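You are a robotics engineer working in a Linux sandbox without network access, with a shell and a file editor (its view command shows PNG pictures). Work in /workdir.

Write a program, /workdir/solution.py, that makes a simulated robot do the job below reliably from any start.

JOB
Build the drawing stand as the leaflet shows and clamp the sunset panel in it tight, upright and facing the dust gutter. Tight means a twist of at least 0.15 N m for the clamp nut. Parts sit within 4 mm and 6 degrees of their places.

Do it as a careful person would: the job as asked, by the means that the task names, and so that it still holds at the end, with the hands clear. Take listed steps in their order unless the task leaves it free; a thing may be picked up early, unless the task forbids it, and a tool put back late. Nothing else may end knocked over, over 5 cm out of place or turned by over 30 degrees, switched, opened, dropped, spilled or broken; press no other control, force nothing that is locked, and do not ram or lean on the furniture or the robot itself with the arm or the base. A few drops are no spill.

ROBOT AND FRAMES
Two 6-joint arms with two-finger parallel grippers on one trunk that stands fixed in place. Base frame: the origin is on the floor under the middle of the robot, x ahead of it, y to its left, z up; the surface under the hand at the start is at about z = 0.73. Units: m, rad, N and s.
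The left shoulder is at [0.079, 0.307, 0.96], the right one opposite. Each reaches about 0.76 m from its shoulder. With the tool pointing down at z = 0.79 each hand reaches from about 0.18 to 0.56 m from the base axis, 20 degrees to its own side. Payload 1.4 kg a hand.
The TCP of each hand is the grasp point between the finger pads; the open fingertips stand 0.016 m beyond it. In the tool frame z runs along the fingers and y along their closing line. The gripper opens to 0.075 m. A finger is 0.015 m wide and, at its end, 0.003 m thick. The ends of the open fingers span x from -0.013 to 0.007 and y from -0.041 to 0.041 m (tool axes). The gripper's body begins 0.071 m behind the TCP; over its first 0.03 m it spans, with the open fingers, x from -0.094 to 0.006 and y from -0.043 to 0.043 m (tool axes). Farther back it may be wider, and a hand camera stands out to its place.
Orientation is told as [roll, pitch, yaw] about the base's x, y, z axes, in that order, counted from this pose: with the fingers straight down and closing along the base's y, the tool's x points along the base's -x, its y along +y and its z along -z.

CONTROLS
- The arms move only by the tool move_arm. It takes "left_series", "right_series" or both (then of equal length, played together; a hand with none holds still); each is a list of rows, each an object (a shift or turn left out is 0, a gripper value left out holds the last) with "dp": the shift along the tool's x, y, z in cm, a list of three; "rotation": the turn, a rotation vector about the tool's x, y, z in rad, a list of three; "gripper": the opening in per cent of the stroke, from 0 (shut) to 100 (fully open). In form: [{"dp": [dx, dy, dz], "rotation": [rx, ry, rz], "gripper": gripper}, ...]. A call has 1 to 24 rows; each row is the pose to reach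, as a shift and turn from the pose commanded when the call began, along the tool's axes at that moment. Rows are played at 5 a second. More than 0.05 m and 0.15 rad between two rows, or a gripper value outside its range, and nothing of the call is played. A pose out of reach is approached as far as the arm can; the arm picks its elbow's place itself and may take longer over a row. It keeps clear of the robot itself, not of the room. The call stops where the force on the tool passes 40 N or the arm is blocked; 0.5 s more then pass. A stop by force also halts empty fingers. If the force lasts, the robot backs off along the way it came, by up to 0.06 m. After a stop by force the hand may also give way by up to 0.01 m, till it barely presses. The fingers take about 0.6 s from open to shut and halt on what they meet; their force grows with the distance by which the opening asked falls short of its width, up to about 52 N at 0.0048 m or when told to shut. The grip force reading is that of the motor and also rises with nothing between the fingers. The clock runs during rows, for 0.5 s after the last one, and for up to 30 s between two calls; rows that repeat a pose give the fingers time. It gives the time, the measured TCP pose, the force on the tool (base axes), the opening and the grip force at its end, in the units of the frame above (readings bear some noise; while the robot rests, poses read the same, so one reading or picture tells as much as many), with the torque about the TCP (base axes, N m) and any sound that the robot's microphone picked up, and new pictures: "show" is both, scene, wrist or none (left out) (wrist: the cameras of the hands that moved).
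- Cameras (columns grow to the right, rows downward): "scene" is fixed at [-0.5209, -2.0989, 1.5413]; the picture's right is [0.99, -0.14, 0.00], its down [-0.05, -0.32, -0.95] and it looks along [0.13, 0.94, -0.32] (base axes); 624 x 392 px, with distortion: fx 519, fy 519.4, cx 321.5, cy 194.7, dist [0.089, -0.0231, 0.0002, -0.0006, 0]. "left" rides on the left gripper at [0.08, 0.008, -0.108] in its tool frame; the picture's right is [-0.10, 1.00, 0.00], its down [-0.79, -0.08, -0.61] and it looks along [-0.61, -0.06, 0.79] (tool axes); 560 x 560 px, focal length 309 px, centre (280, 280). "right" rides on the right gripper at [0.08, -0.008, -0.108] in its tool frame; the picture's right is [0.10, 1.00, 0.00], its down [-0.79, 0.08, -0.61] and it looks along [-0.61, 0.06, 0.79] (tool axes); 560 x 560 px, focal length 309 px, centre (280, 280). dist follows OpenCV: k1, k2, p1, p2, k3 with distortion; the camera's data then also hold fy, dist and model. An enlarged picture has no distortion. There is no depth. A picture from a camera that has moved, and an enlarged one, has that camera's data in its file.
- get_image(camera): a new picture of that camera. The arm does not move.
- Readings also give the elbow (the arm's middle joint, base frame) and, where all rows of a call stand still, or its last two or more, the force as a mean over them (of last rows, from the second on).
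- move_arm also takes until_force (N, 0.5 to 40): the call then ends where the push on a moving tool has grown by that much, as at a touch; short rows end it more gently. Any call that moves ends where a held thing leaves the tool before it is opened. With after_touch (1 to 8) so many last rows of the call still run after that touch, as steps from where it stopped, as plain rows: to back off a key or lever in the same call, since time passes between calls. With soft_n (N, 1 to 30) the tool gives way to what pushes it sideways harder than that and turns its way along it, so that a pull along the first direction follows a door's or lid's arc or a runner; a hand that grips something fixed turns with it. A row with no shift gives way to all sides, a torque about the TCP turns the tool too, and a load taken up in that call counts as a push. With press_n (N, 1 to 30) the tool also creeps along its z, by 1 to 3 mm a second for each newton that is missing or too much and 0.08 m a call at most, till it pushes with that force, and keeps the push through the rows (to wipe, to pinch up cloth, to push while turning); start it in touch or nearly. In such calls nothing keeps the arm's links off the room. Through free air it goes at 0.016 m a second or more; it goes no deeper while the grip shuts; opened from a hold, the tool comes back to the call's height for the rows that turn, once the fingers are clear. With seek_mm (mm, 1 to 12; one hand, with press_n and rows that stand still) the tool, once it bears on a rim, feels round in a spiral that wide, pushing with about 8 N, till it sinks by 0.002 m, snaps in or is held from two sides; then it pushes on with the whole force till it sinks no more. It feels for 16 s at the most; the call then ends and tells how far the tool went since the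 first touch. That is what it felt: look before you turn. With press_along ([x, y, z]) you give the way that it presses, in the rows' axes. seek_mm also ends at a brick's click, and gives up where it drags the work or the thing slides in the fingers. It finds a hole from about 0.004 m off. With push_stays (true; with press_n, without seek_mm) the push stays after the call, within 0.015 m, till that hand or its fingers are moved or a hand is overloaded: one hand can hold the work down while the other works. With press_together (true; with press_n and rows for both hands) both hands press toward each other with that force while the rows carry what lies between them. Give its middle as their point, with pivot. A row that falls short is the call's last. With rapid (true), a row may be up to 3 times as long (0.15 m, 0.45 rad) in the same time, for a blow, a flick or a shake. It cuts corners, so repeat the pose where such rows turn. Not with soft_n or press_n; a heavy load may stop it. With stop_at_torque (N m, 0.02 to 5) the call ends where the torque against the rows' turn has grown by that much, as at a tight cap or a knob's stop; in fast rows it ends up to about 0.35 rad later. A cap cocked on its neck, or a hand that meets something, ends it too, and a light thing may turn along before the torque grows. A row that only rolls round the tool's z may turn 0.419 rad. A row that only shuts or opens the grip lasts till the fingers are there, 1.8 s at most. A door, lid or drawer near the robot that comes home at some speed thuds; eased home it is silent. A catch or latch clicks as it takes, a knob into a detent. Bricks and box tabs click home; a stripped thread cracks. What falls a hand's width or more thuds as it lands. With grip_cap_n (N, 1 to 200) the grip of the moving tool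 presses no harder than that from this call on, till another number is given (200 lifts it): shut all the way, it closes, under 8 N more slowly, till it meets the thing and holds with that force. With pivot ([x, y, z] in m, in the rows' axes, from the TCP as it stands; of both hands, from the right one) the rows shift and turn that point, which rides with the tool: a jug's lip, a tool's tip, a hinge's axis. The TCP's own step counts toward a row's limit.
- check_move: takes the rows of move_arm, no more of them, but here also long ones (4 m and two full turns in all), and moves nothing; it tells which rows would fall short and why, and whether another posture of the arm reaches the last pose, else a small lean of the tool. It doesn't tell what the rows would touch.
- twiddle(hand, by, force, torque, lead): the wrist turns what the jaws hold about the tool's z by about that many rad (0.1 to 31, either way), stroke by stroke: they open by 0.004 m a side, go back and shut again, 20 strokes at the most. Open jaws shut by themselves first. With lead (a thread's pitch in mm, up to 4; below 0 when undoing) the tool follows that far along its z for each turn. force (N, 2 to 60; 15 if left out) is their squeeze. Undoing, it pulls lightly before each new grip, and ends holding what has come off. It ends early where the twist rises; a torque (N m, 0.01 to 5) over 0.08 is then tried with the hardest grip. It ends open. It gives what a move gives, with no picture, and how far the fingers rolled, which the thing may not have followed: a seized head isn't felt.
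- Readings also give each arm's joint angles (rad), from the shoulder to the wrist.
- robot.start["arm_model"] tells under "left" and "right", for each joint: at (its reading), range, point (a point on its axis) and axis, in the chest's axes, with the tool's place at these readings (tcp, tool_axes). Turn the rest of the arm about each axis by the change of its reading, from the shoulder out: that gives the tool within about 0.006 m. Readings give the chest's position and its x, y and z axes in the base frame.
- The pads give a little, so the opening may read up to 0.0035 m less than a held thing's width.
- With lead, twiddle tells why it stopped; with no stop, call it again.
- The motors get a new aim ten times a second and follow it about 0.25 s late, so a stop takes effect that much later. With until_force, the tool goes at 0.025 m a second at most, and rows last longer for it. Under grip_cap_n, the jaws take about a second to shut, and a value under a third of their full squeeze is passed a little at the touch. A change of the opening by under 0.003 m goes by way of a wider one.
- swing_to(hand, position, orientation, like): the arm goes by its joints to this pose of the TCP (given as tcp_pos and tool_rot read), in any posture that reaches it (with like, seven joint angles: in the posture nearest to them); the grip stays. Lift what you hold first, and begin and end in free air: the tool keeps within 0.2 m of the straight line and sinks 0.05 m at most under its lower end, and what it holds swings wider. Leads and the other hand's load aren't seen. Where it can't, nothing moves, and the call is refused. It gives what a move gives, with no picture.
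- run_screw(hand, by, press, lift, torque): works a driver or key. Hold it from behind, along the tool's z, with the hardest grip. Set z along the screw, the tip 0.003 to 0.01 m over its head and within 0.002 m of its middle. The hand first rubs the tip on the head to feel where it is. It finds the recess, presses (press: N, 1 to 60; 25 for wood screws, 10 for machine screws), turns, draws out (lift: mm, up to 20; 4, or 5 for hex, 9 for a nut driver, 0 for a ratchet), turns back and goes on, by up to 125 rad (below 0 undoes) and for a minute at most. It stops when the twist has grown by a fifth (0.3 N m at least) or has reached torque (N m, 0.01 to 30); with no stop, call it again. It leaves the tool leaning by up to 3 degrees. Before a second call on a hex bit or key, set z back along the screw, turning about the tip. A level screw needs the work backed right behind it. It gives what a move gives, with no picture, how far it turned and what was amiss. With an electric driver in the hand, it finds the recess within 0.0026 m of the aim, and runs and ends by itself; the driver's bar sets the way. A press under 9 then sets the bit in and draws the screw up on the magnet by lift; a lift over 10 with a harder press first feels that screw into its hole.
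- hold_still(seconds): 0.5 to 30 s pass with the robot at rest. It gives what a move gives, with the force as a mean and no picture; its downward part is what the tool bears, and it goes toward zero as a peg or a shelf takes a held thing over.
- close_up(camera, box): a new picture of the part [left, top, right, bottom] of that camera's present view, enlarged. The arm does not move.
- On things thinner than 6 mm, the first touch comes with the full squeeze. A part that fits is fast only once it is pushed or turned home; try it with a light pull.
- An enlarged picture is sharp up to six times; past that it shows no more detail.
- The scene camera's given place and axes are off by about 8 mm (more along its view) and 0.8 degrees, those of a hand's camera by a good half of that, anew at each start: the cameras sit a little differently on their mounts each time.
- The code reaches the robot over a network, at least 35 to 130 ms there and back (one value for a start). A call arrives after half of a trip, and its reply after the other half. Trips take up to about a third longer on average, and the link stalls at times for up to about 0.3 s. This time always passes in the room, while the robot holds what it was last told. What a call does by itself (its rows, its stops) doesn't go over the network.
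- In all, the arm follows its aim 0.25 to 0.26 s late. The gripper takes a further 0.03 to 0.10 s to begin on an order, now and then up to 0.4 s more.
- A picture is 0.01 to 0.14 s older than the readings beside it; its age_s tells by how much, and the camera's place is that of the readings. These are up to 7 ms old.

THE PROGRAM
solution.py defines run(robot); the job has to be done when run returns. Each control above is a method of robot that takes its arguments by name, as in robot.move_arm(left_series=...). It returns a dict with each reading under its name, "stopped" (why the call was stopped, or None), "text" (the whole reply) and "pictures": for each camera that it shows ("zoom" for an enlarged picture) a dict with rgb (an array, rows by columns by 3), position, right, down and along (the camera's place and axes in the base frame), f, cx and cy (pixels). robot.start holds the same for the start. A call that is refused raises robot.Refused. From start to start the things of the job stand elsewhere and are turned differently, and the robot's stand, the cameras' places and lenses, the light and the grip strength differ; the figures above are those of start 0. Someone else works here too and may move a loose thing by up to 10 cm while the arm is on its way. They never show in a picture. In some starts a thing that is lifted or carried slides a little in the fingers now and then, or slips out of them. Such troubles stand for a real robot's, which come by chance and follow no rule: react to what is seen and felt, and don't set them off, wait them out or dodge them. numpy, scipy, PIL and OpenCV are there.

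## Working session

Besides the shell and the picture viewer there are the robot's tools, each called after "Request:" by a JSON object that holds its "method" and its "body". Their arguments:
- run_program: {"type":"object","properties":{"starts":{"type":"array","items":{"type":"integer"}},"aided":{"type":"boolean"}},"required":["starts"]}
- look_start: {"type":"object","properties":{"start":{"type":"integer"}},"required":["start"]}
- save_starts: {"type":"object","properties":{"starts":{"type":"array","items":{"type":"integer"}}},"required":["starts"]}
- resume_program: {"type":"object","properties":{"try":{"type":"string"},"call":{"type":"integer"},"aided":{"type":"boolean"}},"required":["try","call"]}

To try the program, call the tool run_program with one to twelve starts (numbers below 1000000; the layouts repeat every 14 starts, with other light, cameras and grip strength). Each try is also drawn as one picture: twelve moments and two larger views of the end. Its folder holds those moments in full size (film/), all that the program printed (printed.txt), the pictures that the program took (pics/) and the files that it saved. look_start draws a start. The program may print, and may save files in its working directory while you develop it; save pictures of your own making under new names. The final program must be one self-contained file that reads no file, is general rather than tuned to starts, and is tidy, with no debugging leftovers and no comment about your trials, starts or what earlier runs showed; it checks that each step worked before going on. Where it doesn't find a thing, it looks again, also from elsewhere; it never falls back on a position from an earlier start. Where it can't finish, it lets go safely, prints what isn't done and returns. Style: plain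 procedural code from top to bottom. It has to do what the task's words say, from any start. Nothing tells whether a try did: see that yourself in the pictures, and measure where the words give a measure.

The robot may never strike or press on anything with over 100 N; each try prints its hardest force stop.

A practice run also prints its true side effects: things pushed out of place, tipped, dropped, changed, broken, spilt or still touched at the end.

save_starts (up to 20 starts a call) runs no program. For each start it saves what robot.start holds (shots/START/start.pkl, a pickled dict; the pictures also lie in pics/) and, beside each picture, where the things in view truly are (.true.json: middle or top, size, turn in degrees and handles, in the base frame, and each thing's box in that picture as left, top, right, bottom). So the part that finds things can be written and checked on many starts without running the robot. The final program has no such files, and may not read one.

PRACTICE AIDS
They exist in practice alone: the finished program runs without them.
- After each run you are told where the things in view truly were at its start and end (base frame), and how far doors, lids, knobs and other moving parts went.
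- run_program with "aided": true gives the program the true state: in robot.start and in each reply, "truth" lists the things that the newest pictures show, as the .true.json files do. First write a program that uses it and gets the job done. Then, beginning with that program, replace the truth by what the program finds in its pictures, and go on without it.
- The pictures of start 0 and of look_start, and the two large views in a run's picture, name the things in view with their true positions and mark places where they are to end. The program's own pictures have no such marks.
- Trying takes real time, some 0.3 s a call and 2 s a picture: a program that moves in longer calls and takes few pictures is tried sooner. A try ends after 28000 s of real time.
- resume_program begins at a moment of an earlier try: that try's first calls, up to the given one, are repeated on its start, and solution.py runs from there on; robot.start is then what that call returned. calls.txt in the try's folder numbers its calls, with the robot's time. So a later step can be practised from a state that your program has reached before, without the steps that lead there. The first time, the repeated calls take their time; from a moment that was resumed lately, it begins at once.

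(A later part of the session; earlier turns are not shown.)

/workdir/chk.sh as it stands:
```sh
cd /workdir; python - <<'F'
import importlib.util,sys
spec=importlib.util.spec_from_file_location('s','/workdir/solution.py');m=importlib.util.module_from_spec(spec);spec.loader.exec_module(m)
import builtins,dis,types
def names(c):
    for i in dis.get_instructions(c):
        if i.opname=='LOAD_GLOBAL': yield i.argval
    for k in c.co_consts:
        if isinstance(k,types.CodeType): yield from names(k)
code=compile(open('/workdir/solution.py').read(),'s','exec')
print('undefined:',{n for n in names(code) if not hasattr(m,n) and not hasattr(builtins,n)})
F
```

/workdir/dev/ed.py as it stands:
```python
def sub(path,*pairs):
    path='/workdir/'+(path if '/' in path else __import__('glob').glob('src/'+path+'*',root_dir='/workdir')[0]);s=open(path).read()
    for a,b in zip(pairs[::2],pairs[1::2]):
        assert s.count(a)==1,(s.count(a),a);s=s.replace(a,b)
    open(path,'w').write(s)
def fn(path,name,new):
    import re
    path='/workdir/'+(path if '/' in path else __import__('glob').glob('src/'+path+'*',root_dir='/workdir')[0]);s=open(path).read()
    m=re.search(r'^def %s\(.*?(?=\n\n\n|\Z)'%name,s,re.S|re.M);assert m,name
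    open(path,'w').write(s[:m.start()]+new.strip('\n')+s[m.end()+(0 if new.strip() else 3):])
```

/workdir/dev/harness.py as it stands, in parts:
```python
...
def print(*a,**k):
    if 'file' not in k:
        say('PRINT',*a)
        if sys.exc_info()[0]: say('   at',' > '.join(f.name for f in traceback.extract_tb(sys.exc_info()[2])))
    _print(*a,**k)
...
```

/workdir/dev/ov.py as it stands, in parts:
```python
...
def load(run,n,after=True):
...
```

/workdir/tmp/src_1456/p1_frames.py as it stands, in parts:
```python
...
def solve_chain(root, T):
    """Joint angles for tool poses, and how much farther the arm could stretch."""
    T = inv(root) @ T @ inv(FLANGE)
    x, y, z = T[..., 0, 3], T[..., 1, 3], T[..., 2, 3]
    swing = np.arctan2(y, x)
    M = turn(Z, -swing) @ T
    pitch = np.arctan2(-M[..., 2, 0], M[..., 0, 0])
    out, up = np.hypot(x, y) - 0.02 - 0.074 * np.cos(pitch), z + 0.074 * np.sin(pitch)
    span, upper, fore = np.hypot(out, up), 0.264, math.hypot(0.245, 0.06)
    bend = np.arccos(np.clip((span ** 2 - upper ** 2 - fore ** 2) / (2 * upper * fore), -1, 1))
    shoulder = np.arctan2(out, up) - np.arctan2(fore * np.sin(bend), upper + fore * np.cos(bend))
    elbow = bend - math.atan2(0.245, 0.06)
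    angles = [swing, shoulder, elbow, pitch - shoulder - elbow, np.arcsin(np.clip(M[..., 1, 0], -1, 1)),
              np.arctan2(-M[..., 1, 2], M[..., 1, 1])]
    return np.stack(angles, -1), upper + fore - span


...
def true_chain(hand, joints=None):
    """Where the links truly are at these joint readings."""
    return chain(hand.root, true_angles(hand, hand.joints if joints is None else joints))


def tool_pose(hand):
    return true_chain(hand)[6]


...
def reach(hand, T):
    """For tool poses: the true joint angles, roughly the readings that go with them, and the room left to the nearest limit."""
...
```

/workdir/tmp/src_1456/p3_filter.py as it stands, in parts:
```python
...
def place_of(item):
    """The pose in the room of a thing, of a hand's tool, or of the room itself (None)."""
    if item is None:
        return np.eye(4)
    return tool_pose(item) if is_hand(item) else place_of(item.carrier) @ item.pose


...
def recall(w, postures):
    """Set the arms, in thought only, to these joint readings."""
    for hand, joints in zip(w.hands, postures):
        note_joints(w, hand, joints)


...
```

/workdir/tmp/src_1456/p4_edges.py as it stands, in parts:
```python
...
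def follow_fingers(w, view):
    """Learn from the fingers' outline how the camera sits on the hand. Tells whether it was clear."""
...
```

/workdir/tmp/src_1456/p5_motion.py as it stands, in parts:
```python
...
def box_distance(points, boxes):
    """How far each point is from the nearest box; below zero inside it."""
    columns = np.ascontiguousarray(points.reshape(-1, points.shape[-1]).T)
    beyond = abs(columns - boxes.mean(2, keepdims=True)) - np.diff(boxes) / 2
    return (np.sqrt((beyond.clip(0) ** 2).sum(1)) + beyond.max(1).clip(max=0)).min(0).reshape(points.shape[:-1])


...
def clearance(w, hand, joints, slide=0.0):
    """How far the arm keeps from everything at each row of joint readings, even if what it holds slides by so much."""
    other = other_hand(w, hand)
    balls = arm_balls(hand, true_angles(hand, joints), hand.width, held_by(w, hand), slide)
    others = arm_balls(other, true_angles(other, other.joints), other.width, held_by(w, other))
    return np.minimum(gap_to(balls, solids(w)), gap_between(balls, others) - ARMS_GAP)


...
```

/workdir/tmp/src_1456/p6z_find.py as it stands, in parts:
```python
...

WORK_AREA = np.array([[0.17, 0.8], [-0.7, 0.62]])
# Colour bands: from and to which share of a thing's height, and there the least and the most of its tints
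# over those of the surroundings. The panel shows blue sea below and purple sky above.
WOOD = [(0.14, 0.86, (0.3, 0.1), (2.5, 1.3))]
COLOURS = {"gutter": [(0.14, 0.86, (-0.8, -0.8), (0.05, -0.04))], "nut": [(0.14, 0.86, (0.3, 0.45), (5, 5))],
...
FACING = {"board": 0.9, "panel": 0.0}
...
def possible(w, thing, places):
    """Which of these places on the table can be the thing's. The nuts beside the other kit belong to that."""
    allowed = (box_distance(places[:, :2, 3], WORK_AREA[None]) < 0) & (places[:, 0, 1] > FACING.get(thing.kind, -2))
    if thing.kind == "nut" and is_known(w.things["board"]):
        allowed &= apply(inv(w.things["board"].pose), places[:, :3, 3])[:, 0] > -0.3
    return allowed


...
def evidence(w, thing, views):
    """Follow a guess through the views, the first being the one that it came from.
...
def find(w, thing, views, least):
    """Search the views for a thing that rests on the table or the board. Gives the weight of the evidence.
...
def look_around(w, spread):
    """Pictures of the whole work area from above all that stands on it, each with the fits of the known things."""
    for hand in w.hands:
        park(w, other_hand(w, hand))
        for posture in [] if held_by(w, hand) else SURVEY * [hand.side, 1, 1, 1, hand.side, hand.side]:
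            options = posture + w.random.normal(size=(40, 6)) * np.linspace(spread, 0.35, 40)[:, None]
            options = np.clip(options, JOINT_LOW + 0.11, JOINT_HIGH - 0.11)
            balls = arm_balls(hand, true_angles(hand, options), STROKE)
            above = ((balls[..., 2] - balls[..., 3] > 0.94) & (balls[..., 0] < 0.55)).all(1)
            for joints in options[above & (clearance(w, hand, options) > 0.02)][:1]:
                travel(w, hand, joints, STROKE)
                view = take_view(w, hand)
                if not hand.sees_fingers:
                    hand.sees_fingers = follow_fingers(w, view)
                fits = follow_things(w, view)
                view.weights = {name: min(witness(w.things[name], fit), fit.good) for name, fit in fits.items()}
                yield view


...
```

View /workdir/tmp/a.png

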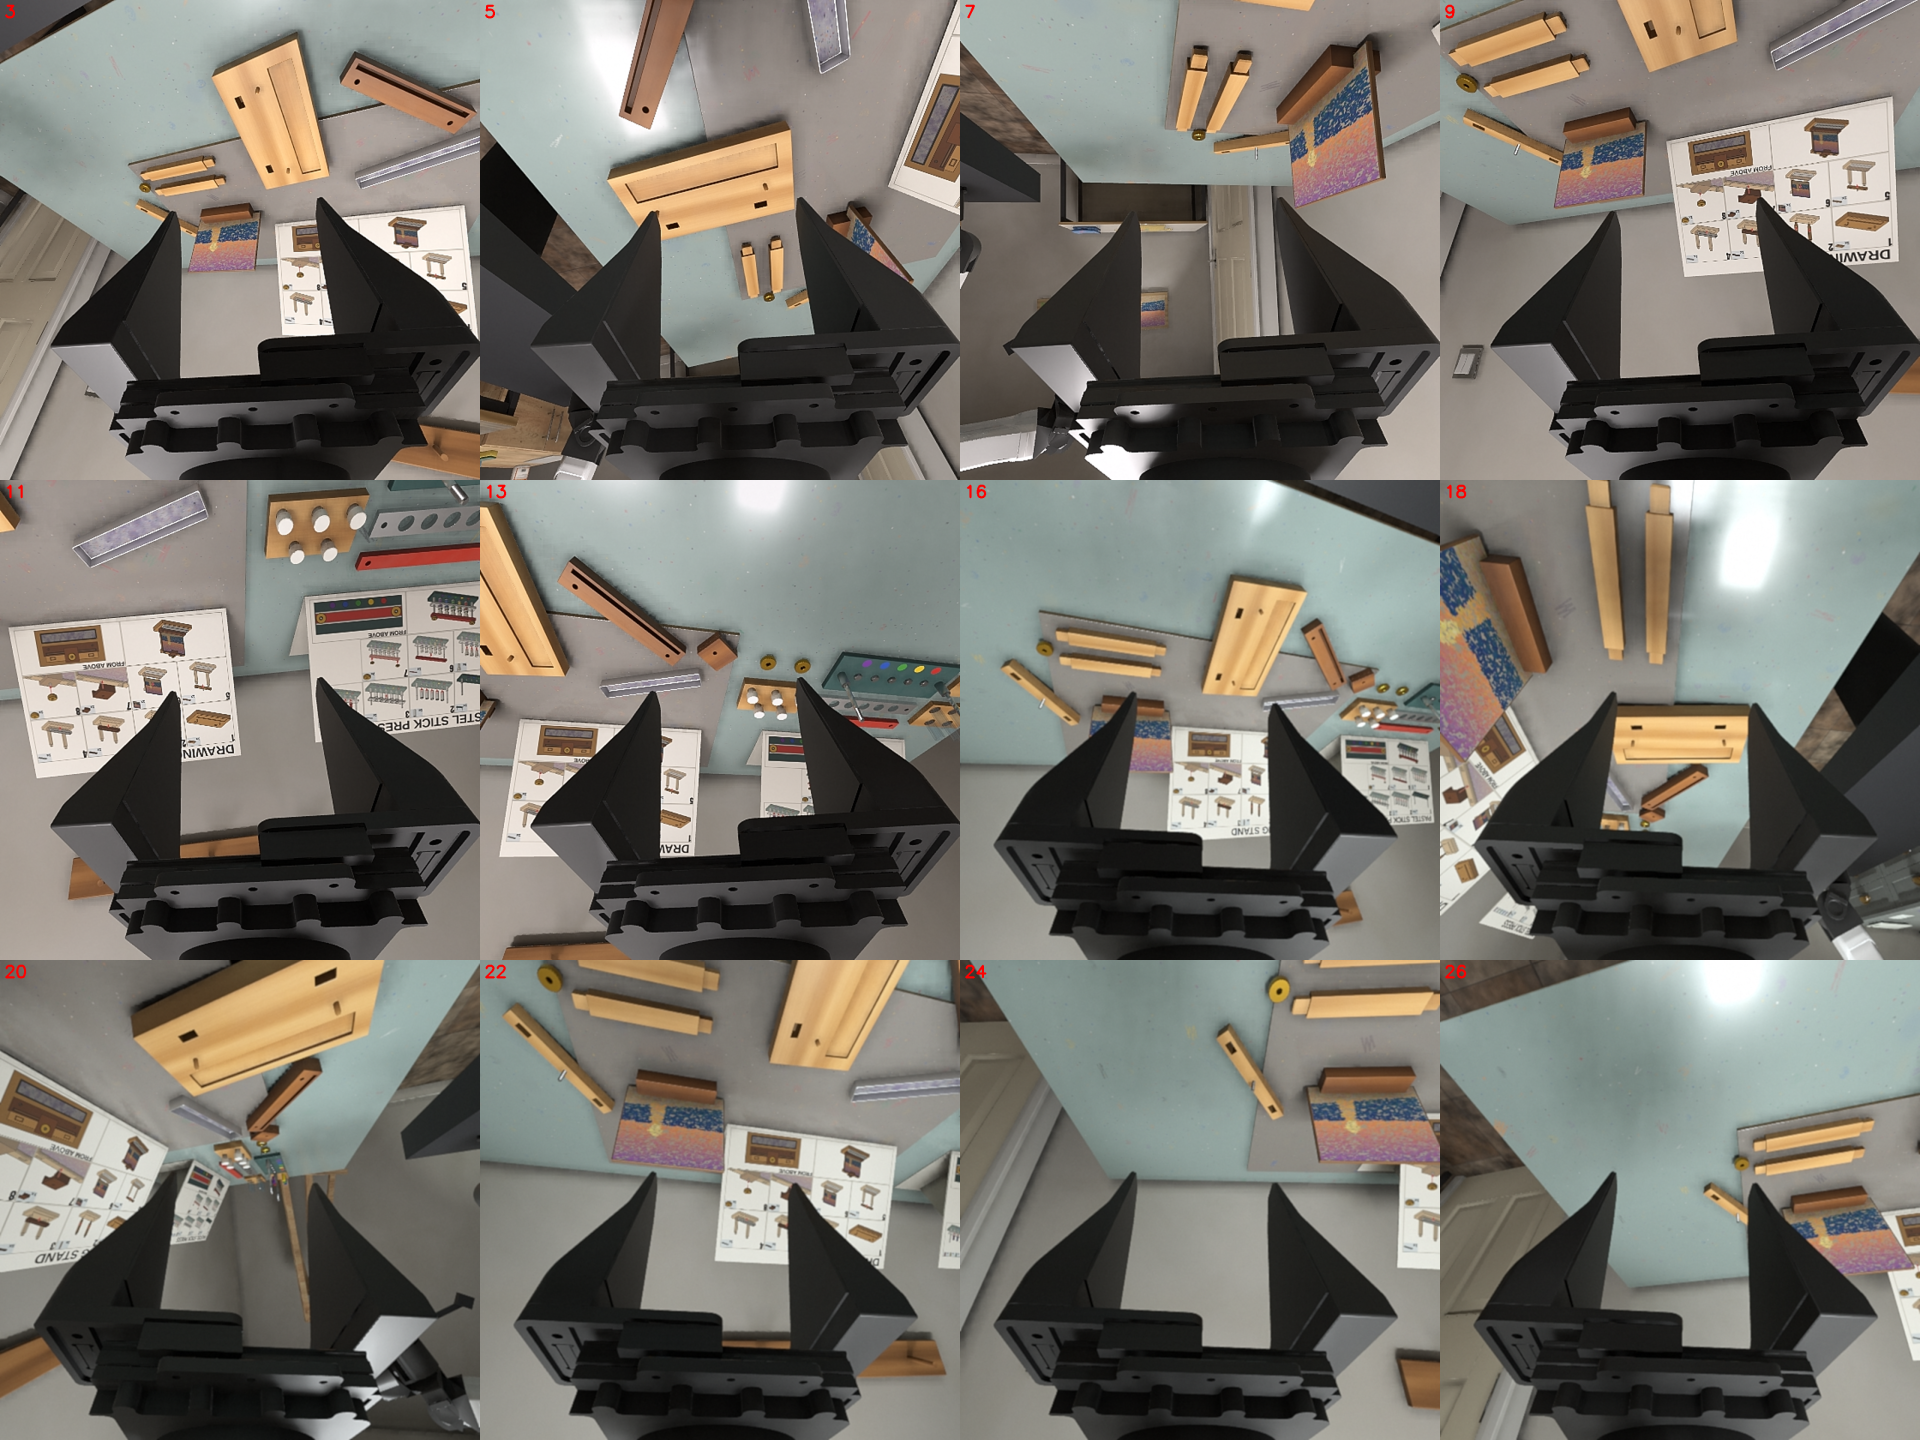

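```bash
cd /workdir; grep -v FIND runs/055_start65/dev.txt | cut -c1-260 | sed -n 175,215p; cd dev; OMP_NUM_THREADS=1 python ov.py 055_start65 33 78 109 165 -c 2 -s 600; cat t_sur.py
```

```text
171  mv r8 p[ 214.4 -123.1  976. ] F[-0.1  0.8  0.3] M[-0.03, 0.05, 0.04] w74.9 g0   
172 LOOK r f309 base 82,87/0/125 post1 86,48/0/109
173  mv r18 p[ 430.7 -133.9 1239.7] F[-0.7 -0.6 -3.2] M[0.02, 0.04, -0.05] w74.9 g0   
174 LOOK r f309 base 91,89/1/175
175  mv r8 p[ 397.2  -74.9 1048.5] F[-0.1 -0.2  0.2] M[-0.04, 0.02, -0.03] w74.9 g0   
176 LOOK r f309 base 96,93/1/130
177  mv r9 p[ 353.6  -42.9 1136.7] F[-2.2 -3.1 -2.4] M[0.04, -0.03, 0.0] w74.9 g0   
178 LOOK r f309 base 92,94/0/157
179  mv r10 p[ 424.6 -432.2 1213. ] F[-1.7  1.  -3.3] M[0.02, -0.05, -0.03] w74.9 g0   
180 LOOK r f309
181  mv r11 p[ 265.5 -369.1 1107.1] F[-0.1 -0.7  2.2] M[-0.02, 0.0, 0.02] w74.9 g0   
182 LOOK r f309 post1 76,70/0/56 board 100,66/0/26
183  mv r7 p[ 277.1 -379.9 1069.5] F[-1.  -0.2 -1.7] M[0.03, 0.01, 0.0] w74.9 g0   
184  mv l14 p[ 175.6  -15.2 1253.3] F[ 0.2  1.4 -3.1] M[0.02, -0.02, -0.05] w74.9 g0   
185 LOOK l f309
186  mv l14 p[293.2  83.8 979.1] F[-0.5 -0.6  1.2] M[0.06, -0.03, 0.03] w74.9 g0   
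187 LOOK l f309 post1 92,82/0/112 board 88,65/1/100
188  mv l8 p[ 144.7 -112.6 1080. ] F[-1.3  2.3 -2.3] M[0.03, 0.02, 0.0] w74.9 g0   
189 LOOK l f309
190  mv l18 p[ 512.4  132.  1150.6] F[ 1.2 -0.5  0.9] M[-0.01, -0.02, -0.04] w74.9 g0   
191 LOOK l f309
192  mv l9 p[ 490.   479.5 1178.2] F[-0.6 -1.6 -2.1] M[-0.03, -0.04, 0.03] w74.9 g0   
193 LOOK l f309
194  mv l6 p[ 308.7  333.7 1113.1] F[0.9 0.7 1.1] M[-0.02, -0.05, -0.06] w74.9 g0   
195 LOOK l f309 base 85,91/0/174
196  mv l4 p[ 272.8  381.1 1069.6] F[ 0.7 -0.4  1.4] M[0.02, 0.01, 0.04] w74.9 g0   
197  mv r8 p[ 194.5 -122.5  965.3] F[1.1 0.4 0. ] M[0.02, 0.03, 0.04] w74.9 g0   
198 LOOK r f309 base 73,80/0/171 post1 80,54/1/67
199  mv r16 p[ 447.3 -235.3 1139.7] F[-2.9 -0.5 -1.1] M[0.08, -0.03, -0.05] w74.9 g0   
200 LOOK r f309 base 85,84/1/221 post1 77,42/0/103 !board 74,20/0/27
201  mv r12 p[441.9 -17.7 972.4] F[1.1 0.3 1.1] M[-0.06, 0.04, -0.05] w74.9 g0   
202 LOOK r f309 base 97,95/1/141
203  mv r14 p[ 206.7 -239.3 1375.1] F[ 0.5  0.8 -1.2] M[0.03, -0.07, 0.01] w74.9 g0   
204 LOOK r f309
205  mv r24 p[ 144.1 -216.5 1313.4] F[0.  0.7 1.4] M[0.02, -0.06, 0.01] w74.9 g0   right hand out of reach, approached as far as the arm can: row 5 (row 5: joint 4 at its end (1 is at the shoulder); short by 0.014 m and 0.087 rad)
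206  mv r10 p[ 170.6 -198.9 1362.9] F[ 0.3 -1.1 -1.9] M[0.01, 0.05, -0.02] w74.9 g0   right hand out of reach, approached as far as the arm can: row 3 (row 3: joint 4 at its end (1 is at the shoulder); short by 0.009 m and 0.017 rad)
206 PRINT Trouble: the right arm did not get there (it fell short)
206    at attempt > survey > look_around > travel > go_through
206 CHECKPOINT 206 real 637s
206 STEP ['post 1'] post 2 0.0 ledge 0.0 gutter 0.0 rail 0.0 panel 0.0 clamp 0.0 nut 0.0 block 0.0
207  mv r24 p[ 151.9 -192.3 1347.6] F[-0.8 -0.3  0.8] M[-0.01, -0.02, 0.05] w74.9 g0   right hand out of reach, approached as far as the arm can: row 2 (row 2: joint 4 at its end (1 is at the shoulder); short by 0.026 m and 0.14 rad)
# t_sur.py RUN first last : replay a survey
from ov import *
import os
run=sys.argv[1];d=glob.glob('/workdir/runs/%s*'%run)[0]
ns=[n for n in sorted(int(os.path.basename(f)[:-4]) for f in glob.glob(d+'/ov/*')) if int(sys.argv[2])<=n<=int(sys.argv[3])]
w=load(run,ns[0],False)[0];w.random=np.random.default_rng(int(sys.argv[4]) if len(sys.argv)>4 else 0)
import common
def la(w,spread):
    for n in ns:
        w2,v=load(run,n,False);v.hand=w.hands[v.hand.name=='right'];recall(w,v.postures)
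        for h,h2 in zip(w.hands,w2.hands): h.width=h2.width
        if not v.hand.sees_fingers: v.hand.sees_fingers=follow_fingers(w,v)
        v.weights={n:min(witness(w.things[n],f),f.good) for n,f in follow_things(w,v).items()};yield v
    common.look_around=lambda *a:sys.exit('second round')
common.look_around=la
def fd(w,t,v,least):
    t0=time.time();r=find(w,t,v,least);print('FIND',t.name,'least %.2f'%least,r and '%.2f'%r,is_known(t) and (place_of(t)[:3,3]*1e3,place_of(t)[:3,0],place_of(t)[:3,2]),'%.0fs'%(time.time()-t0));return r
common.find=fd
def ev(w,t,views):
    r=evidence(w,t,views)
    if os.environ.get('V') and r[0]>float(os.environ['V']): print('  ',r,place_of(t)[:3,3]*1e3,place_of(t)[:3,0],place_of(t)[:3,2])
    return r
common.evidence=ev
survey(w)
```

View /workdir/tmp/a.png

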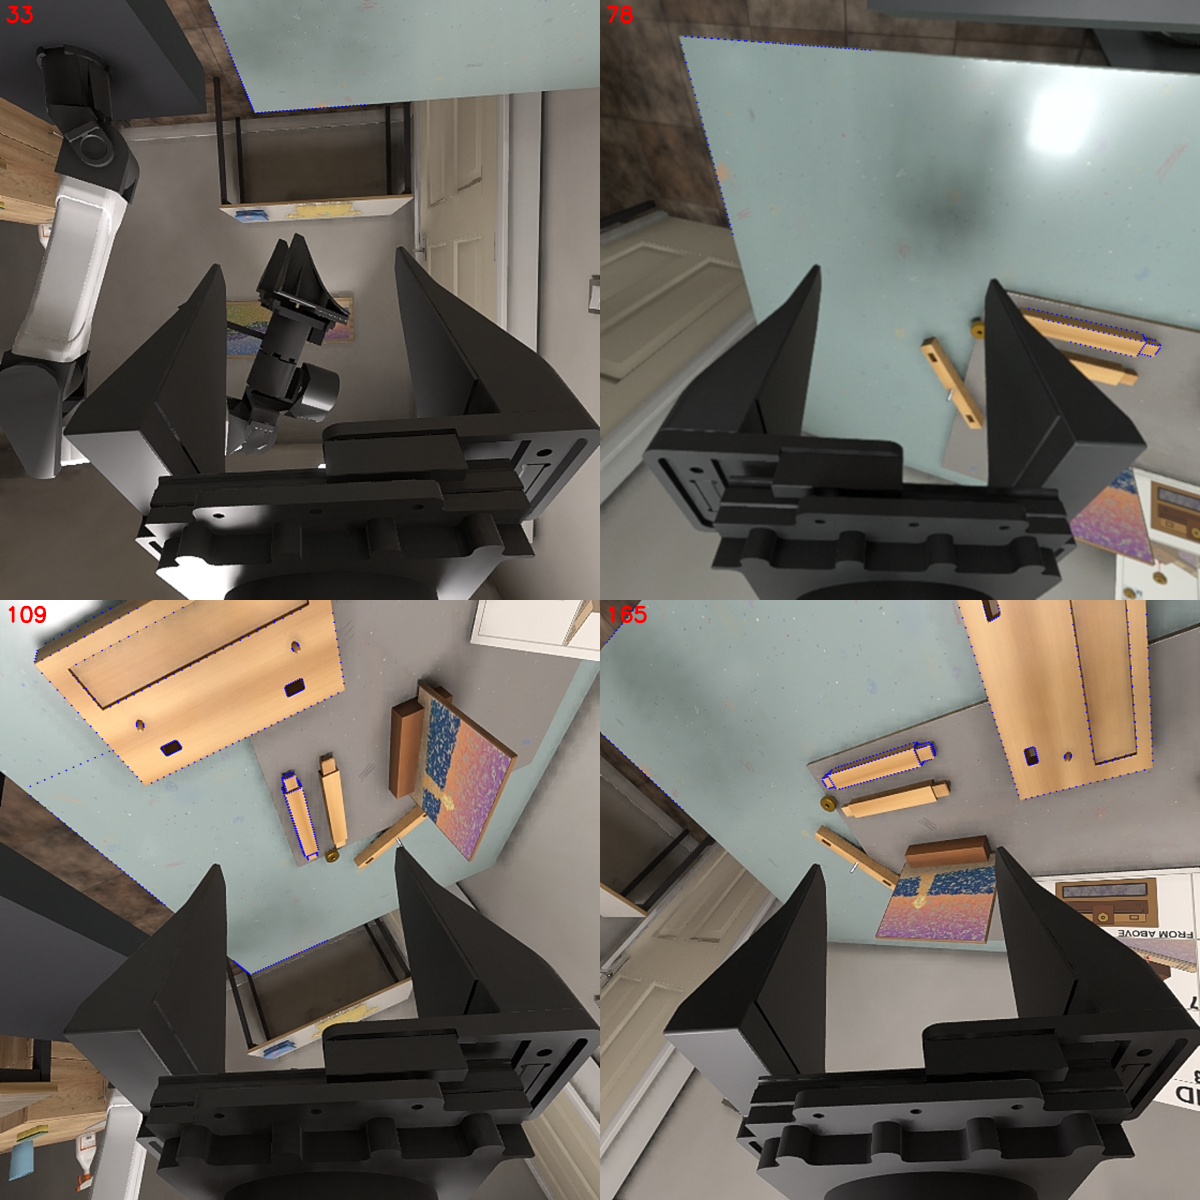

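```bash
cd /workdir/dev; export OMP_NUM_THREADS=1; cat > t_board.py <<'E'
# t_board.py RUN... : first survey, base and board only
from ov import *
import os,common
for run in sys.argv[1:]:
  d=glob.glob('/workdir/runs/%s*'%run)[0]
  ns=sorted(int(os.path.basename(f)[:-4]) for f in glob.glob(d+'/ov/*'))[:12]
  for seed in range(int(os.environ.get('S',1))):
    w=load(run,ns[0],False)[0];w.random=np.random.default_rng(seed);views=[]
    for n in ns:
        w2,v=load(run,n,False);v.hand=w.hands[v.hand.name=='right'];recall(w,v.postures)
        for h,h2 in zip(w.hands,w2.hands): h.width=h2.width
        if not v.hand.sees_fingers: v.hand.sees_fingers=follow_fingers(w,v)
        views.append(v)
    log=[]
    def ev(w,t,views):
        r=evidence(w,t,views)
        if t.kind=='board': log.append('%.2f@(%d %d)'%(r[0],*place_of(t)[:2,3]*1e3))
        return r
    common.evidence=ev
    find(w,w.things['base'],views,.3);r=find(w,w.things['board'],views,.3)
    print(run,r,r and place_of(w.things['board'])[:2,3]*1e3,' '.join(log),flush=True)
E
S=3 python t_board.py 055_start65; grep -h "FIND board" ../runs/05[2-5]*/dev.txt ../runs/04[79]*/dev.txt | cut -c1-90; python - <<'E'
from ov import *
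w,v=load('055_start65',204); h=w.hands[1]; print(h.joints, true_chain(h)[4][:3,3], reach(h,tool_pose(h)))
E
sed -n 200,210p ../runs/055_start65/calls.txt | cut -c1-200
```

```text
055_start65 1.2752679794433646 [431.54  62.93] 0.85@(184 -346) 0.00@(187 440) 0.00@(186 522) 0.00@(186 497) 0.42@(724 62) 0.84@(184 -352) 0.00@(722 20) 0.00@(724 21) 1.28@(431 62) 0.42@(725 63)
055_start65 1.3004873917601554 [431.45  63.07] 0.85@(184 -343) 0.00@(187 429) 0.00@(187 416) 0.86@(184 -348) 0.00@(187 465) 0.00@(721 15) 0.85@(184 -344) 1.30@(431 63) 0.00@(732 18) 0.00@(719 14)
055_start65 0.8487634665411161 [ 184.62 -346.57] 0.85@(184 -346) 0.00@(187 427) 0.00@(186 457) 0.00@(187 409) 0.84@(184 -351) 0.00@(716 14) 0.00@(726 15) 0.00@(719 14) 0.83@(185 -337) 0.00@(734 30)
26 FIND board least 0.30 1.97 (array([386.9,  24.4, 730.1]), -90)
26 FIND board least 0.30 1.22 (array([387.2,  64.3, 730.2]), -90)
26 FIND board least 0.30 1.26 (array([375.9,  10.3, 730.2]), -88)
26 FIND board least 0.30 2.61 (array([435.2, -25.9, 730.2]), -90)
26 FIND board least 0.30 1.73 (array([386.2,  24.6, 730.3]), -90)
26 FIND board least 0.30 1.27 (array([431.1,  63.7, 730.1]), -90)
26 FIND board least 0.30 1.54 (array([385.8, -25.1, 730.2]), -90)
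26 FIND board least 0.30 2.53 (array([447.2, 126.3, 730.2]), -90)
26 FIND board least 0.30 2.55 (array([446.8,  56.6, 730.2]), -89)
26 FIND board least 0.30 1.68 (array([435.1, -26.2, 730.2]), -90)
26 FIND board least 0.30 2.14 (array([436.9,  74.9, 730.2]), -90)
26 FIND board least 0.30 1.41 (array([387. , -73.3, 730.2]), -90)
26 FIND board least 0.30 2.01 (array([387.3,  23.7, 730.1]), -90)
26 FIND board least 0.30 1.15 (array([387.6,  65.1, 730.2]), -90)
26 FIND board least 0.30 1.21 (array([376.4,  11.4, 730.2]), -88)
26 FIND board least 0.30 1.67 (array([361.2, -79.3, 730.3]), -93)
26 FIND board least 0.30 1.47 (array([385.7,  23.3, 730.2]), -90)
26 FIND board least 0.30 0.85 (array([ 184.4, -345.5,  730. ]), -90)
26 FIND board least 0.30 1.79 (array([436.2,  74.2, 730.3]), -90)
26 FIND board least 0.30 1.51 (array([385.4, -26. , 730.2]), -90)
26 FIND board least 0.30 2.59 (array([435.7, -26. , 730.3]), -90)
26 FIND board least 0.30 2.40 (array([446.9,  56.4, 730.2]), -89)
26 FIND board least 0.30 1.62 (array([436. , -24.7, 730.2]), -90)
26 FIND board least 0.30 1.61 (array([361.3, -80.2, 730.2]), -93)
486 FIND board least 0.68 0.94 (array([360.8, -79.1, 730.2]), -93)
26 FIND board least 0.30 2.49 (array([436.2,  74.8, 730.2]), -90)
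26 FIND board least 0.30 1.36 (array([387.2, -71.8, 730.2]), -90)
26 FIND board least 0.30 2.78 (array([446.6, 127. , 730.2]), -90)
26 FIND board least 0.30 1.74 (array([436.3,  74.6, 730.2]), -90)
[-2.65 -0.26 -0.54  3.88  0.09 -3.13] [ 0.05 -0.3   1.44] (array([-2.52, -0.26, -0.55,  3.93,  0.22, -3.09]), array([-3.08, -0.26, -0.54,  3.87, -0.34, -3.14]), np.float64(-2.36931370758019))
200 438.1 s get_image
201 441.4 s move_arm
202 441.5 s get_image
203 445.2 s move_arm
204 445.3 s get_image
205 447.2 s move_arm
206 448.5 s move_arm
207 449.5 s move_arm
208 450.7 s move_arm
209 451.8 s move_arm
210 452.6 s move_arm
```

```bash
cd /workdir; cat src/p4_edges.py
```

```text
# ---------------------------------------------------------------- following things by their edges

DIRECTIONS = 12
EDGE_NOISE = 0.3
SHAPE_NOISE = 0.0002
SIZE_NOISE = 0.0007
INDEPENDENT_EDGES = 40


def new_view(w, hand, picture):
    """Gradients and edge pixels of a picture and, for each direction, the distance (quarter pixels) to such an edge."""
    light = cv2.GaussianBlur((picture["rgb"].astype(np.float32) / 255) ** 2.2, (0, 0), 0.7)
    gx, gy = (cv2.Scharr(351 * (light + 0.004) ** 0.227, -1, k, 1 - k) / 2 for k in (1, 0))
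    edge = cv2.Canny(gx.astype(np.int16), gy.astype(np.int16), 40, 70, L2gradient=True) > 0
    angle = np.arctan2(*(cv2.blur(product.sum(2), (3, 3)) for product in (2 * gx * gy, gx * gx - gy * gy))) / 2
    distance = []
    for k in range(DIRECTIONS):
        alike = edge & (abs((angle * DIRECTIONS / PI - k + DIRECTIONS / 2) % DIRECTIONS - DIRECTIONS / 2) < 1.2)
        distance.append(np.minimum(4 * cv2.distanceTransform((~alike).astype(np.uint8), cv2.DIST_L2, 3), 255))
    pixels = np.argwhere(edge)[:, ::-1]
    return SimpleNamespace(hand=hand, postures=[h.joints for h in w.hands], picture=picture, f=picture["f"], size=len(light),
                           centre=np.array([picture["cx"], picture["cy"]]) - 0.5, distance=np.array(distance, np.uint8),
                           edge_pixels=np.stack([pixels, pixels + np.c_[-np.sin(angle[edge]), np.cos(angle[edge])]], 1),
                           gradients=[cv2.Scharr(light, -1, k, 1 - k) / 32 for k in (1, 0)],
                           gain=80 * (cv2.GaussianBlur(light, (0, 0), 1.5) + 0.004) ** -0.773,
                           tint=np.median(tints(picture["rgb"][::8, ::8]), (0, 1)))


def tints(rgb):
    """The logarithms of red and of green over blue."""
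    return np.log((rgb[..., :2] + 4.0) / (rgb[..., 2:] + 4.0))


def sector_of(normals):
    return np.rint(np.arctan2(normals[..., 1], normals[..., 0]) * DIRECTIONS / PI).astype(int) % DIRECTIONS


def project(view, points):
    return view.f * points[..., :2] / np.maximum(points[..., 2:], 0.01) + view.centre


def pixel_of(view, uv):
    """Rows and columns for picture points, kept inside the picture."""
    uv = np.clip(uv + 0.5, 0, view.size - 1).astype(int)
    return uv[..., 1], uv[..., 0]


def hidden_by(points, T, boxes, margin):
    """Which points (camera frame) lie behind the boxes of a thing at T (camera frame)."""
    eye = inv(T)[:3, 3]
    rays = (points @ T[:3, :3])[:, None] + 1e-12
    t0, t1 = (boxes[:, :, 0] - margin - eye) / rays, (boxes[:, :, 1] + margin - eye) / rays
    enter, leave = np.minimum(t0, t1).max(2), np.maximum(t0, t1).min(2)
    end = 1 - 3 * max(margin, 0) / norm(points, axis=1)[:, None]
    return ((enter < leave) & (enter < end) & (leave > 0)).any(1)


def sight_blockers(w, hand, item):
    """Everything but the item that may hide it from the hand's camera, as poses with boxes."""
    to_camera = inv(camera_pose(hand))
    blockers = [(to_camera @ place_of(t), t.shape.boxes) for t in known(w) if t is not item]
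    blockers += [(to_camera @ tool_pose(h), gripper_boxes(h.width)) for h in w.hands]
    return blockers + [(to_camera, PLATFORM)]


def in_sight(view, points, blockers):
    uv = project(view, points)
    seen = (points[:, 2] > 0.03) & (uv > 4).all(1) & (uv < view.size - 5).all(1)
    for T, boxes in blockers:
        seen[seen] = ~hidden_by(points[seen], T, boxes, 0.0007)
    return seen


def visible_edges(view, form, T, blockers):
    """Points and weighted directions (the thing's frame) of the edge samples in sight with the thing at T."""
    points, along, radius = form.edges[:, :3], form.edges[:, 3:6], form.edges[:, 6:7]
    rays = points - inv(T)[:3, 3]
    across = np.cross(rays / norm(rays, axis=1)[:, None], along)
    points = points + radius * across / (norm(across, axis=1)[:, None] + 1e-9)
    seen = in_sight(view, apply(T, points), blockers) & (norm(across, axis=1) > 0.25)
    seen[seen] = ~hidden_by(apply(T, points[seen]), T, form.boxes, -0.0001)
    return points[seen], (along * form.edges[:, 7:])[seen]


def edge_normals(view, T, points, along):
    uv = project(view, apply(T, points))
    step = project(view, apply(T, points + 1e-4 * along)) - uv
    return uv, step[..., ::-1] * [-1, 1] / (norm(step, axis=-1)[..., None] + 1e-12)


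def find_edges(view, uv, normals, radius):
    """How far along each normal the likeliest edge lies, and how clear it is (0 to 1)."""
    steps, tangents = np.arange(-radius - 1, radius + 1.1, 0.5), normals[:, ::-1] * [1, -1]
    across, along, gain = 0, 0, view.gain[pixel_of(view, uv)][:, None] / 3
    for side in (-1.2, 0, 1.2):
        at = ((uv + side * tangents)[:, None] + steps[:, None] * normals[:, None]).astype(np.float32)
        gx, gy = (cv2.remap(g, at, None, cv2.INTER_CUBIC) * gain for g in view.gradients)
        across = across + gx * normals[:, None, :1] + gy * normals[:, None, 1:]
        along = along + gx * tangents[:, None, :1] + gy * tangents[:, None, 1:]
    across, along = norm(across, axis=2), norm(along, axis=2)[:, 1:-1]
    before, peak, after, steps = across[:, :-2], across[:, 1:-1], across[:, 2:], steps[1:-1]
    merit = (peak >= before) * (peak > after) * (peak > 2.5) * (peak > 2 * along) * np.sqrt(peak)
    merit = merit * np.exp(-0.5 * (steps / (0.6 * radius)) ** 2)
    best = np.arange(len(uv)), merit.argmax(1)
    before, peak, after = before[best], peak[best], after[best]
    fine = np.clip(0.25 * (before - after) / (before - 2 * peak + after - 1e-9), -0.5, 0.5)
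    return steps[best[1]] + fine, (merit[best] > 0) * peak / (peak + 6)


def edge_jacobian(view, T, points, normals):
    seen = apply(T, points)
    depth = seen[:, 2:]
    pull = view.f / depth * np.c_[normals, -(normals * seen[:, :2]).sum(1)[:, None] / depth] @ T[:3, :3]
    return np.c_[pull, np.cross(points, pull)]


def edge_weights(J, along):
    """The information in each sample: the picture and the shape both err, and neighbouring samples err alike."""
    noise = EDGE_NOISE ** 2 + (SHAPE_NOISE * norm(J[:, :3], axis=1)) ** 2
    return norm(along, axis=1) * min(0.5, INDEPENDENT_EDGES / len(J)) / noise


def refine_pose(view, form, expected, spread, change, blockers):
    """Pull a shape onto the nearest edges, starting at `expected` changed by a twist."""
    prior = inv(spread)
    for k, radius in enumerate((4, 3, 2, 2)):
        T = expected @ twist(change)
        if k % 2 == 0:
            points, along = visible_edges(view, form, T, blockers)
        if len(points) < 15:
            return None
        uv, normals = edge_normals(view, T, points, along)
        offset, clarity = find_edges(view, uv, normals, radius)
        found = uv + offset[:, None] * normals
        for _ in range(3):
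            miss = ((found - project(view, apply(T, points))) * normals).sum(1)
            J = edge_jacobian(view, T, points, normals)
            off = miss / np.hypot(1, 2 * SHAPE_NOISE * norm(J[:, :3], axis=1))
            weight = clarity / (1 + (off / (0.3 * radius)) ** 2) ** 2 * edge_weights(J, along)
            information = J.T @ (J * weight[:, None])
            T = T @ twist(np.linalg.solve(information + prior, J.T @ (weight * miss) - prior @ change))
            change = untwist(inv(expected) @ T)
    match = (np.sqrt(clarity) * np.exp(-0.5 * (off / 0.7) ** 2)).mean()
    surprise, met = change @ prior @ change, (abs(off) < 0.9) & (clarity > 0)
    crossing = (abs(along) < 0.7) * norm(along, axis=1)[:, None]
    return SimpleNamespace(change=change, information=information, count=len(points), surprise=surprise, share=met.mean(),
                           support=((met @ crossing + 2) / (crossing.sum(0) + 3)).min(), merit=match - 0.004 * surprise)


def likely_changes(w, view, points, along, expected, spread):
    """A few twists, within the spread, that bring edge samples near to edges: a swarm that narrows step by step."""
    pick = w.random.permutation(len(points))[:90]
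    points, along = points[pick], along[pick]
    root = np.linalg.cholesky(spread)
    effect = edge_jacobian(view, expected, points, edge_normals(view, expected, points, along)[1]) @ root
    _, pixels, axes = np.linalg.svd(effect / math.sqrt(len(points)), full_matrices=False)
    root, blur = root @ axes.T, pixels[0] / 2
    swarm = w.random.normal(size=(int(np.clip(120 * pixels[1], 200, 2500)), 6)) * 1.3
    while blur > 0.5:
        uv, normals = edge_normals(view, expected @ twist(swarm @ root.T), points, along)
        distance = view.distance[(sector_of(normals), *pixel_of(view, uv))] / 4
        merit = (1 / (1 + (distance / max(blur, 1.2)) ** 2)).mean(1) - 0.003 * (swarm ** 2).sum(1)
        ranked, leaders = swarm[np.argsort(-merit)], []
        while len(ranked) and len(leaders) < 16:
            leaders.append(ranked[0])
            ranked = ranked[norm((ranked - ranked[0]) * pixels, axis=1) > max(0.7 * blur, 1.5)]
        blur *= 0.62
        if blur <= 0.5:
            return list(np.array(leaders[:3]) @ root.T)
        parents = np.array(leaders)[(len(leaders) * w.random.random(min(len(swarm), 900)) ** 2).astype(int)]
        swarm = np.r_[leaders, parents + w.random.normal(size=parents.shape) * np.minimum(0.6, blur / pixels)]
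    return []


def fit_shape(w, view, form, item, blockers):
    """The best fit of the shape of a thing or tool, or None. As its size is a little unsure, so is its distance."""
    expected, G = as_seen(w, view.hand, item)
    points, along = visible_edges(view, form, expected, blockers)
    if len(points) < 15:
        return None
    farther = np.r_[points.mean(0) - inv(expected)[:3, 3], 0, 0, 0] * SIZE_NOISE / norm(np.ptp(form.edges[:, :3], axis=0))
    spread = G @ w.cov @ G.T + np.outer(farther, farther)
    starts = [np.zeros(6)] + likely_changes(w, view, points, along, expected, spread)
    fits = [refine_pose(view, form, expected, spread, change, blockers) for change in starts]
    best = max((fit for fit in fits if fit), key=lambda fit: fit.merit, default=None)
    if best:
        best.G, best.spread = G, spread
    return best


def fit_thing(w, view, thing):
    return fit_shape(w, view, thing.shape, thing, sight_blockers(w, view.hand, thing))


def follow_fingers(w, view):
    """Learn from the fingers' outline how the camera sits on the hand. Tells whether it was clear."""
    form = SimpleNamespace(edges=finger_edges(view.hand.width), boxes=np.zeros((0, 3, 2)))
    fit = fit_shape(w, view, form, view.hand, [])
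    if fit is None or fit.share < 0.6:
        return False
    learn(w, fit)
    return True
```

```bash
cd /workdir/dev; export OMP_NUM_THREADS=1; python - <<'E'
from ed import *
sub('p1','''"""Joint angles for tool poses, and how much farther the arm could stretch."""''','''"""Joint angles for tool poses, and how much farther the wrist could go from the shoulder, or towards its upright axis."""''',
'return np.stack(angles, -1), upper + fore - span','return np.stack(angles, -1), np.minimum(upper + fore - span, np.hypot(x, y) - 0.05)')
sub('p6z','''WORK_AREA = np.array([[0.17, 0.8], [-0.7, 0.62]])
''','''WORK_AREA = np.array([[0.17, 0.8], [-0.7, 0.62]])
# The near half of the drawing board lies wholly in the work area, and well back from the table's edge.
BOARD_AREA = WORK_AREA + [[0.08, -0.22], [0.37, -0.33]]
''',
'''    allowed = (box_distance(places[:, :2, 3], WORK_AREA[None]) < 0) & (places[:, 0, 1] > FACING.get(thing.kind, -2))
''','''    area = BOARD_AREA if thing.kind == "board" else WORK_AREA
    allowed = (box_distance(places[:, :2, 3], area[None]) < 0) & (places[:, 0, 1] > FACING.get(thing.kind, -2))
''',
'''            for joints in options[above & (clearance(w, hand, options) > 0.02)][:1]:''',
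'''            in_reach = reach(hand, true_chain(hand, options)[6])[2] > 0
            for joints in options[above & in_reach & (clearance(w, hand, options) > 0.02)][:1]:''')
E
cd ..; ./chk.sh; cd dev; (S=4 python t_board.py 055_start65; python t_board.py 055_start57 055_start58 055_start60 055_start62 055_start63 055_start66 055_start67 049_start45 049_start47 > ../tmp/b1.txt) & python t_board.py 054_start55 054_start56 054_start59 054_start61 053_start49 053_start51 053_start53 053_start64 052_start43 052_start44 052_start46 052_start54 > ../tmp/b2.txt; wait; cat ../tmp/b1.txt ../tmp/b2.txt
```

```text
undefined: set()
055_start65 1.3152888206135744 [431.13  63.21] 1.32@(431 63) 1.29@(431 63) 0.00@(548 61) 1.29@(431 61) 0.00@(508 62) 0.00@(510 61) 1.29@(432 62) 1.26@(428 65) 0.00@(544 63) 1.21@(431 64)
055_start65 1.3029601994021252 [431.08  62.78] 1.30@(431 62) 1.26@(431 64) 0.00@(550 62) 1.30@(431 63) 1.23@(432 63) 0.00@(508 62) 0.00@(544 58) 0.00@(510 61) 1.28@(430 63) 1.22@(433 62)
055_start65 1.329036017055654 [431.09  63.16] 1.30@(431 62) 1.28@(431 63) 0.00@(510 61) 0.00@(492 62) 0.00@(515 61) 1.26@(433 63) 0.00@(514 63) 1.26@(430 63) 1.33@(431 63) 1.27@(430 63)
055_start65 1.309562720608692 [431.87  63.1 ] 1.31@(431 63) 1.28@(431 63) 0.00@(558 62) 0.00@(515 61) 1.01@(430 65) 1.26@(432 61) 1.19@(433 63) 0.00@(553 66) 0.61@(435 80) 1.27@(433 63)
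055_start57 2.0176548393091003 [387.38  23.66] 1.99@(387 23) 2.01@(387 22) 2.02@(387 23) 2.02@(387 23) 1.97@(387 22) 0.00@(476 24) 0.00@(447 18) 0.00@(569 24) 1.98@(388 24) 1.96@(388 22)
055_start58 1.1613839063898004 [387.46  65.35] 1.15@(386 65) 1.16@(387 65) 1.15@(387 64) 0.71@(394 63) 0.00@(463 65) 1.15@(386 65) 0.00@(582 66) 1.11@(388 65) 1.16@(387 65) 1.14@(389 61)
055_start60 1.2046471793889821 [376.35  11.41] 1.18@(376 10) 1.20@(376 11) 0.00@(502 16) 0.00@(504 16) 1.18@(376 10) 1.20@(375 11) 0.00@(479 14) 1.13@(378 10) 0.00@(565 20) 0.00@(450 15)
055_start62 1.66997353202271 [361.08 -79.12] 1.66@(361 -79) 1.67@(361 -79) 1.56@(361 -76) 1.66@(360 -79) 0.00@(534 -90) 0.16@(373 137) 1.52@(361 -75) 0.00@(497 -81) 0.00@(355 -122) 1.13@(363 -60)
055_start63 1.4748460360856381 [385.52  23.1 ] 1.46@(385 23) 1.46@(386 23) 0.00@(560 20) 1.47@(385 23) 1.44@(386 22) 1.44@(387 23) 0.00@(517 23) 0.00@(520 24) 0.00@(566 23) 0.28@(384 -85)
055_start66 1.7978724841397054 [436.23  74.64] 1.79@(436 74) 1.80@(436 74) 0.00@(555 73) 0.00@(566 74) 0.00@(551 74) 1.77@(436 75) 0.34@(434 -26) 0.00@(526 75) 0.00@(565 75) 0.00@(526 76)
055_start67 1.5396836031198746 [386.4  -24.76] 1.54@(386 -24) 1.53@(386 -26) 0.00@(523 -23) 1.51@(386 -26) 0.15@(384 -260) 1.51@(386 -23) 0.65@(388 -60) 0.00@(551 -23) 1.53@(386 -24) 0.00@(521 -23)
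049_start45 2.508403034660745 [436.2   74.71] 2.49@(436 74) 2.51@(436 74) 2.49@(436 74) 2.51@(436 74) 2.45@(436 76) 0.00@(575 75) 0.00@(569 76) 0.00@(512 76) 2.49@(437 73) 0.00@(509 74)
049_start47 1.3834586217615756 [387.   -72.33] 1.34@(387 -74) 0.00@(506 -72) 1.38@(387 -72) 0.00@(507 -72) 0.03@(476 -74) 0.00@(476 -78) 0.00@(491 -79) 0.00@(496 -77) 0.00@(477 -75) 0.00@(479 -70)
054_start55 2.5739950776214275 [446.43  56.52] 2.57@(446 57) 2.55@(446 56) 2.45@(446 56) 2.57@(446 56) 1.38@(447 102) 0.00@(517 54) 0.00@(517 56) 2.49@(447 57) 0.00@(451 -240) 2.48@(447 56)
054_start56 1.652285264206944 [435.57 -25.98] 1.64@(436 -24) 1.65@(435 -25) 0.00@(533 -21) 0.00@(562 -27) 1.64@(435 -26) 0.00@(519 -25) 0.00@(570 -24) 0.00@(515 -24) 0.00@(555 -23) 1.63@(434 -24)
054_start59 2.1498100176671184 [436.59  74.8 ] 2.15@(436 74) 2.15@(436 75) 0.00@(579 75) 0.00@(515 76) 2.12@(437 74) 0.00@(574 76) 2.15@(436 74) 2.14@(437 75) 0.00@(541 71) 2.14@(436 75)
054_start61 1.41539832637374 [386.5  -73.87] 1.40@(387 -75) 0.00@(517 -73) 1.42@(386 -73) 0.00@(506 -73) 0.00@(472 -76) 1.33@(387 -73) 0.00@(501 -74) 0.00@(498 -73) 1.41@(386 -76) 1.39@(386 -74)
053_start49 1.7534368167106715 [385.79  24.87] 1.69@(385 24) 1.75@(385 24) 0.00@(521 24) 0.00@(528 23) 1.73@(386 24) 0.00@(537 23) 0.00@(524 23) 1.67@(385 24) 0.00@(568 18) 1.65@(385 22)
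053_start51 1.302802067408981 [431.72  63.49] 1.30@(431 63) 1.29@(431 63) 0.00@(568 68) 0.00@(550 63) 0.00@(514 63) 1.23@(431 65) 1.30@(432 62) 0.00@(544 58) 0.51@(435 89) 0.00@(499 62)
053_start53 1.547198721013903 [385.81 -25.08] 1.53@(385 -26) 1.55@(385 -25) 0.00@(524 -22) 1.53@(385 -26) 0.00@(487 -24) 0.00@(524 -24) 1.51@(385 -24) 0.26@(385 -283) 0.00@(567 -30) 0.00@(567 -25)
053_start64 2.51574198870398 [446.8  126.19] 2.52@(446 126) 2.51@(446 126) 2.51@(446 125) 2.51@(446 127) 2.37@(449 126) 0.00@(514 123) 0.00@(582 129) 0.00@(517 126) 0.00@(531 128) 0.00@(531 127)
052_start43 1.9770401162038158 [387.32  23.87] 1.97@(387 24) 1.98@(387 23) 1.97@(387 24) 1.97@(387 24) 0.00@(509 23) 0.00@(466 22) 0.00@(447 22) 0.00@(433 21) 1.86@(389 24) 0.00@(451 24)
052_start44 1.2020427280391037 [387.43  64.95] 1.18@(386 63) 1.20@(387 64) 0.00@(460 63) 0.00@(469 67) 0.00@(497 61) 0.68@(400 60) 0.00@(566 62) 1.19@(386 63) 0.00@(491 64) 1.19@(387 63)
052_start46 1.2634094595961798 [376.13  10.84] 1.25@(376 11) 1.26@(376 10) 0.00@(501 17) 0.00@(466 10) 1.26@(376 10) 0.00@(502 16) 0.00@(530 -206) 0.00@(592 20) 0.00@(459 14) 0.00@(575 19)
052_start54 2.633730396762848 [435.54 -26.23] 2.63@(435 -25) 2.63@(435 -26) 2.51@(435 -24) 0.00@(512 -24) 0.57@(434 -135) 0.00@(506 -24) 0.51@(435 -140) 2.61@(436 -25) 2.58@(436 -26) 2.61@(435 -26)
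```

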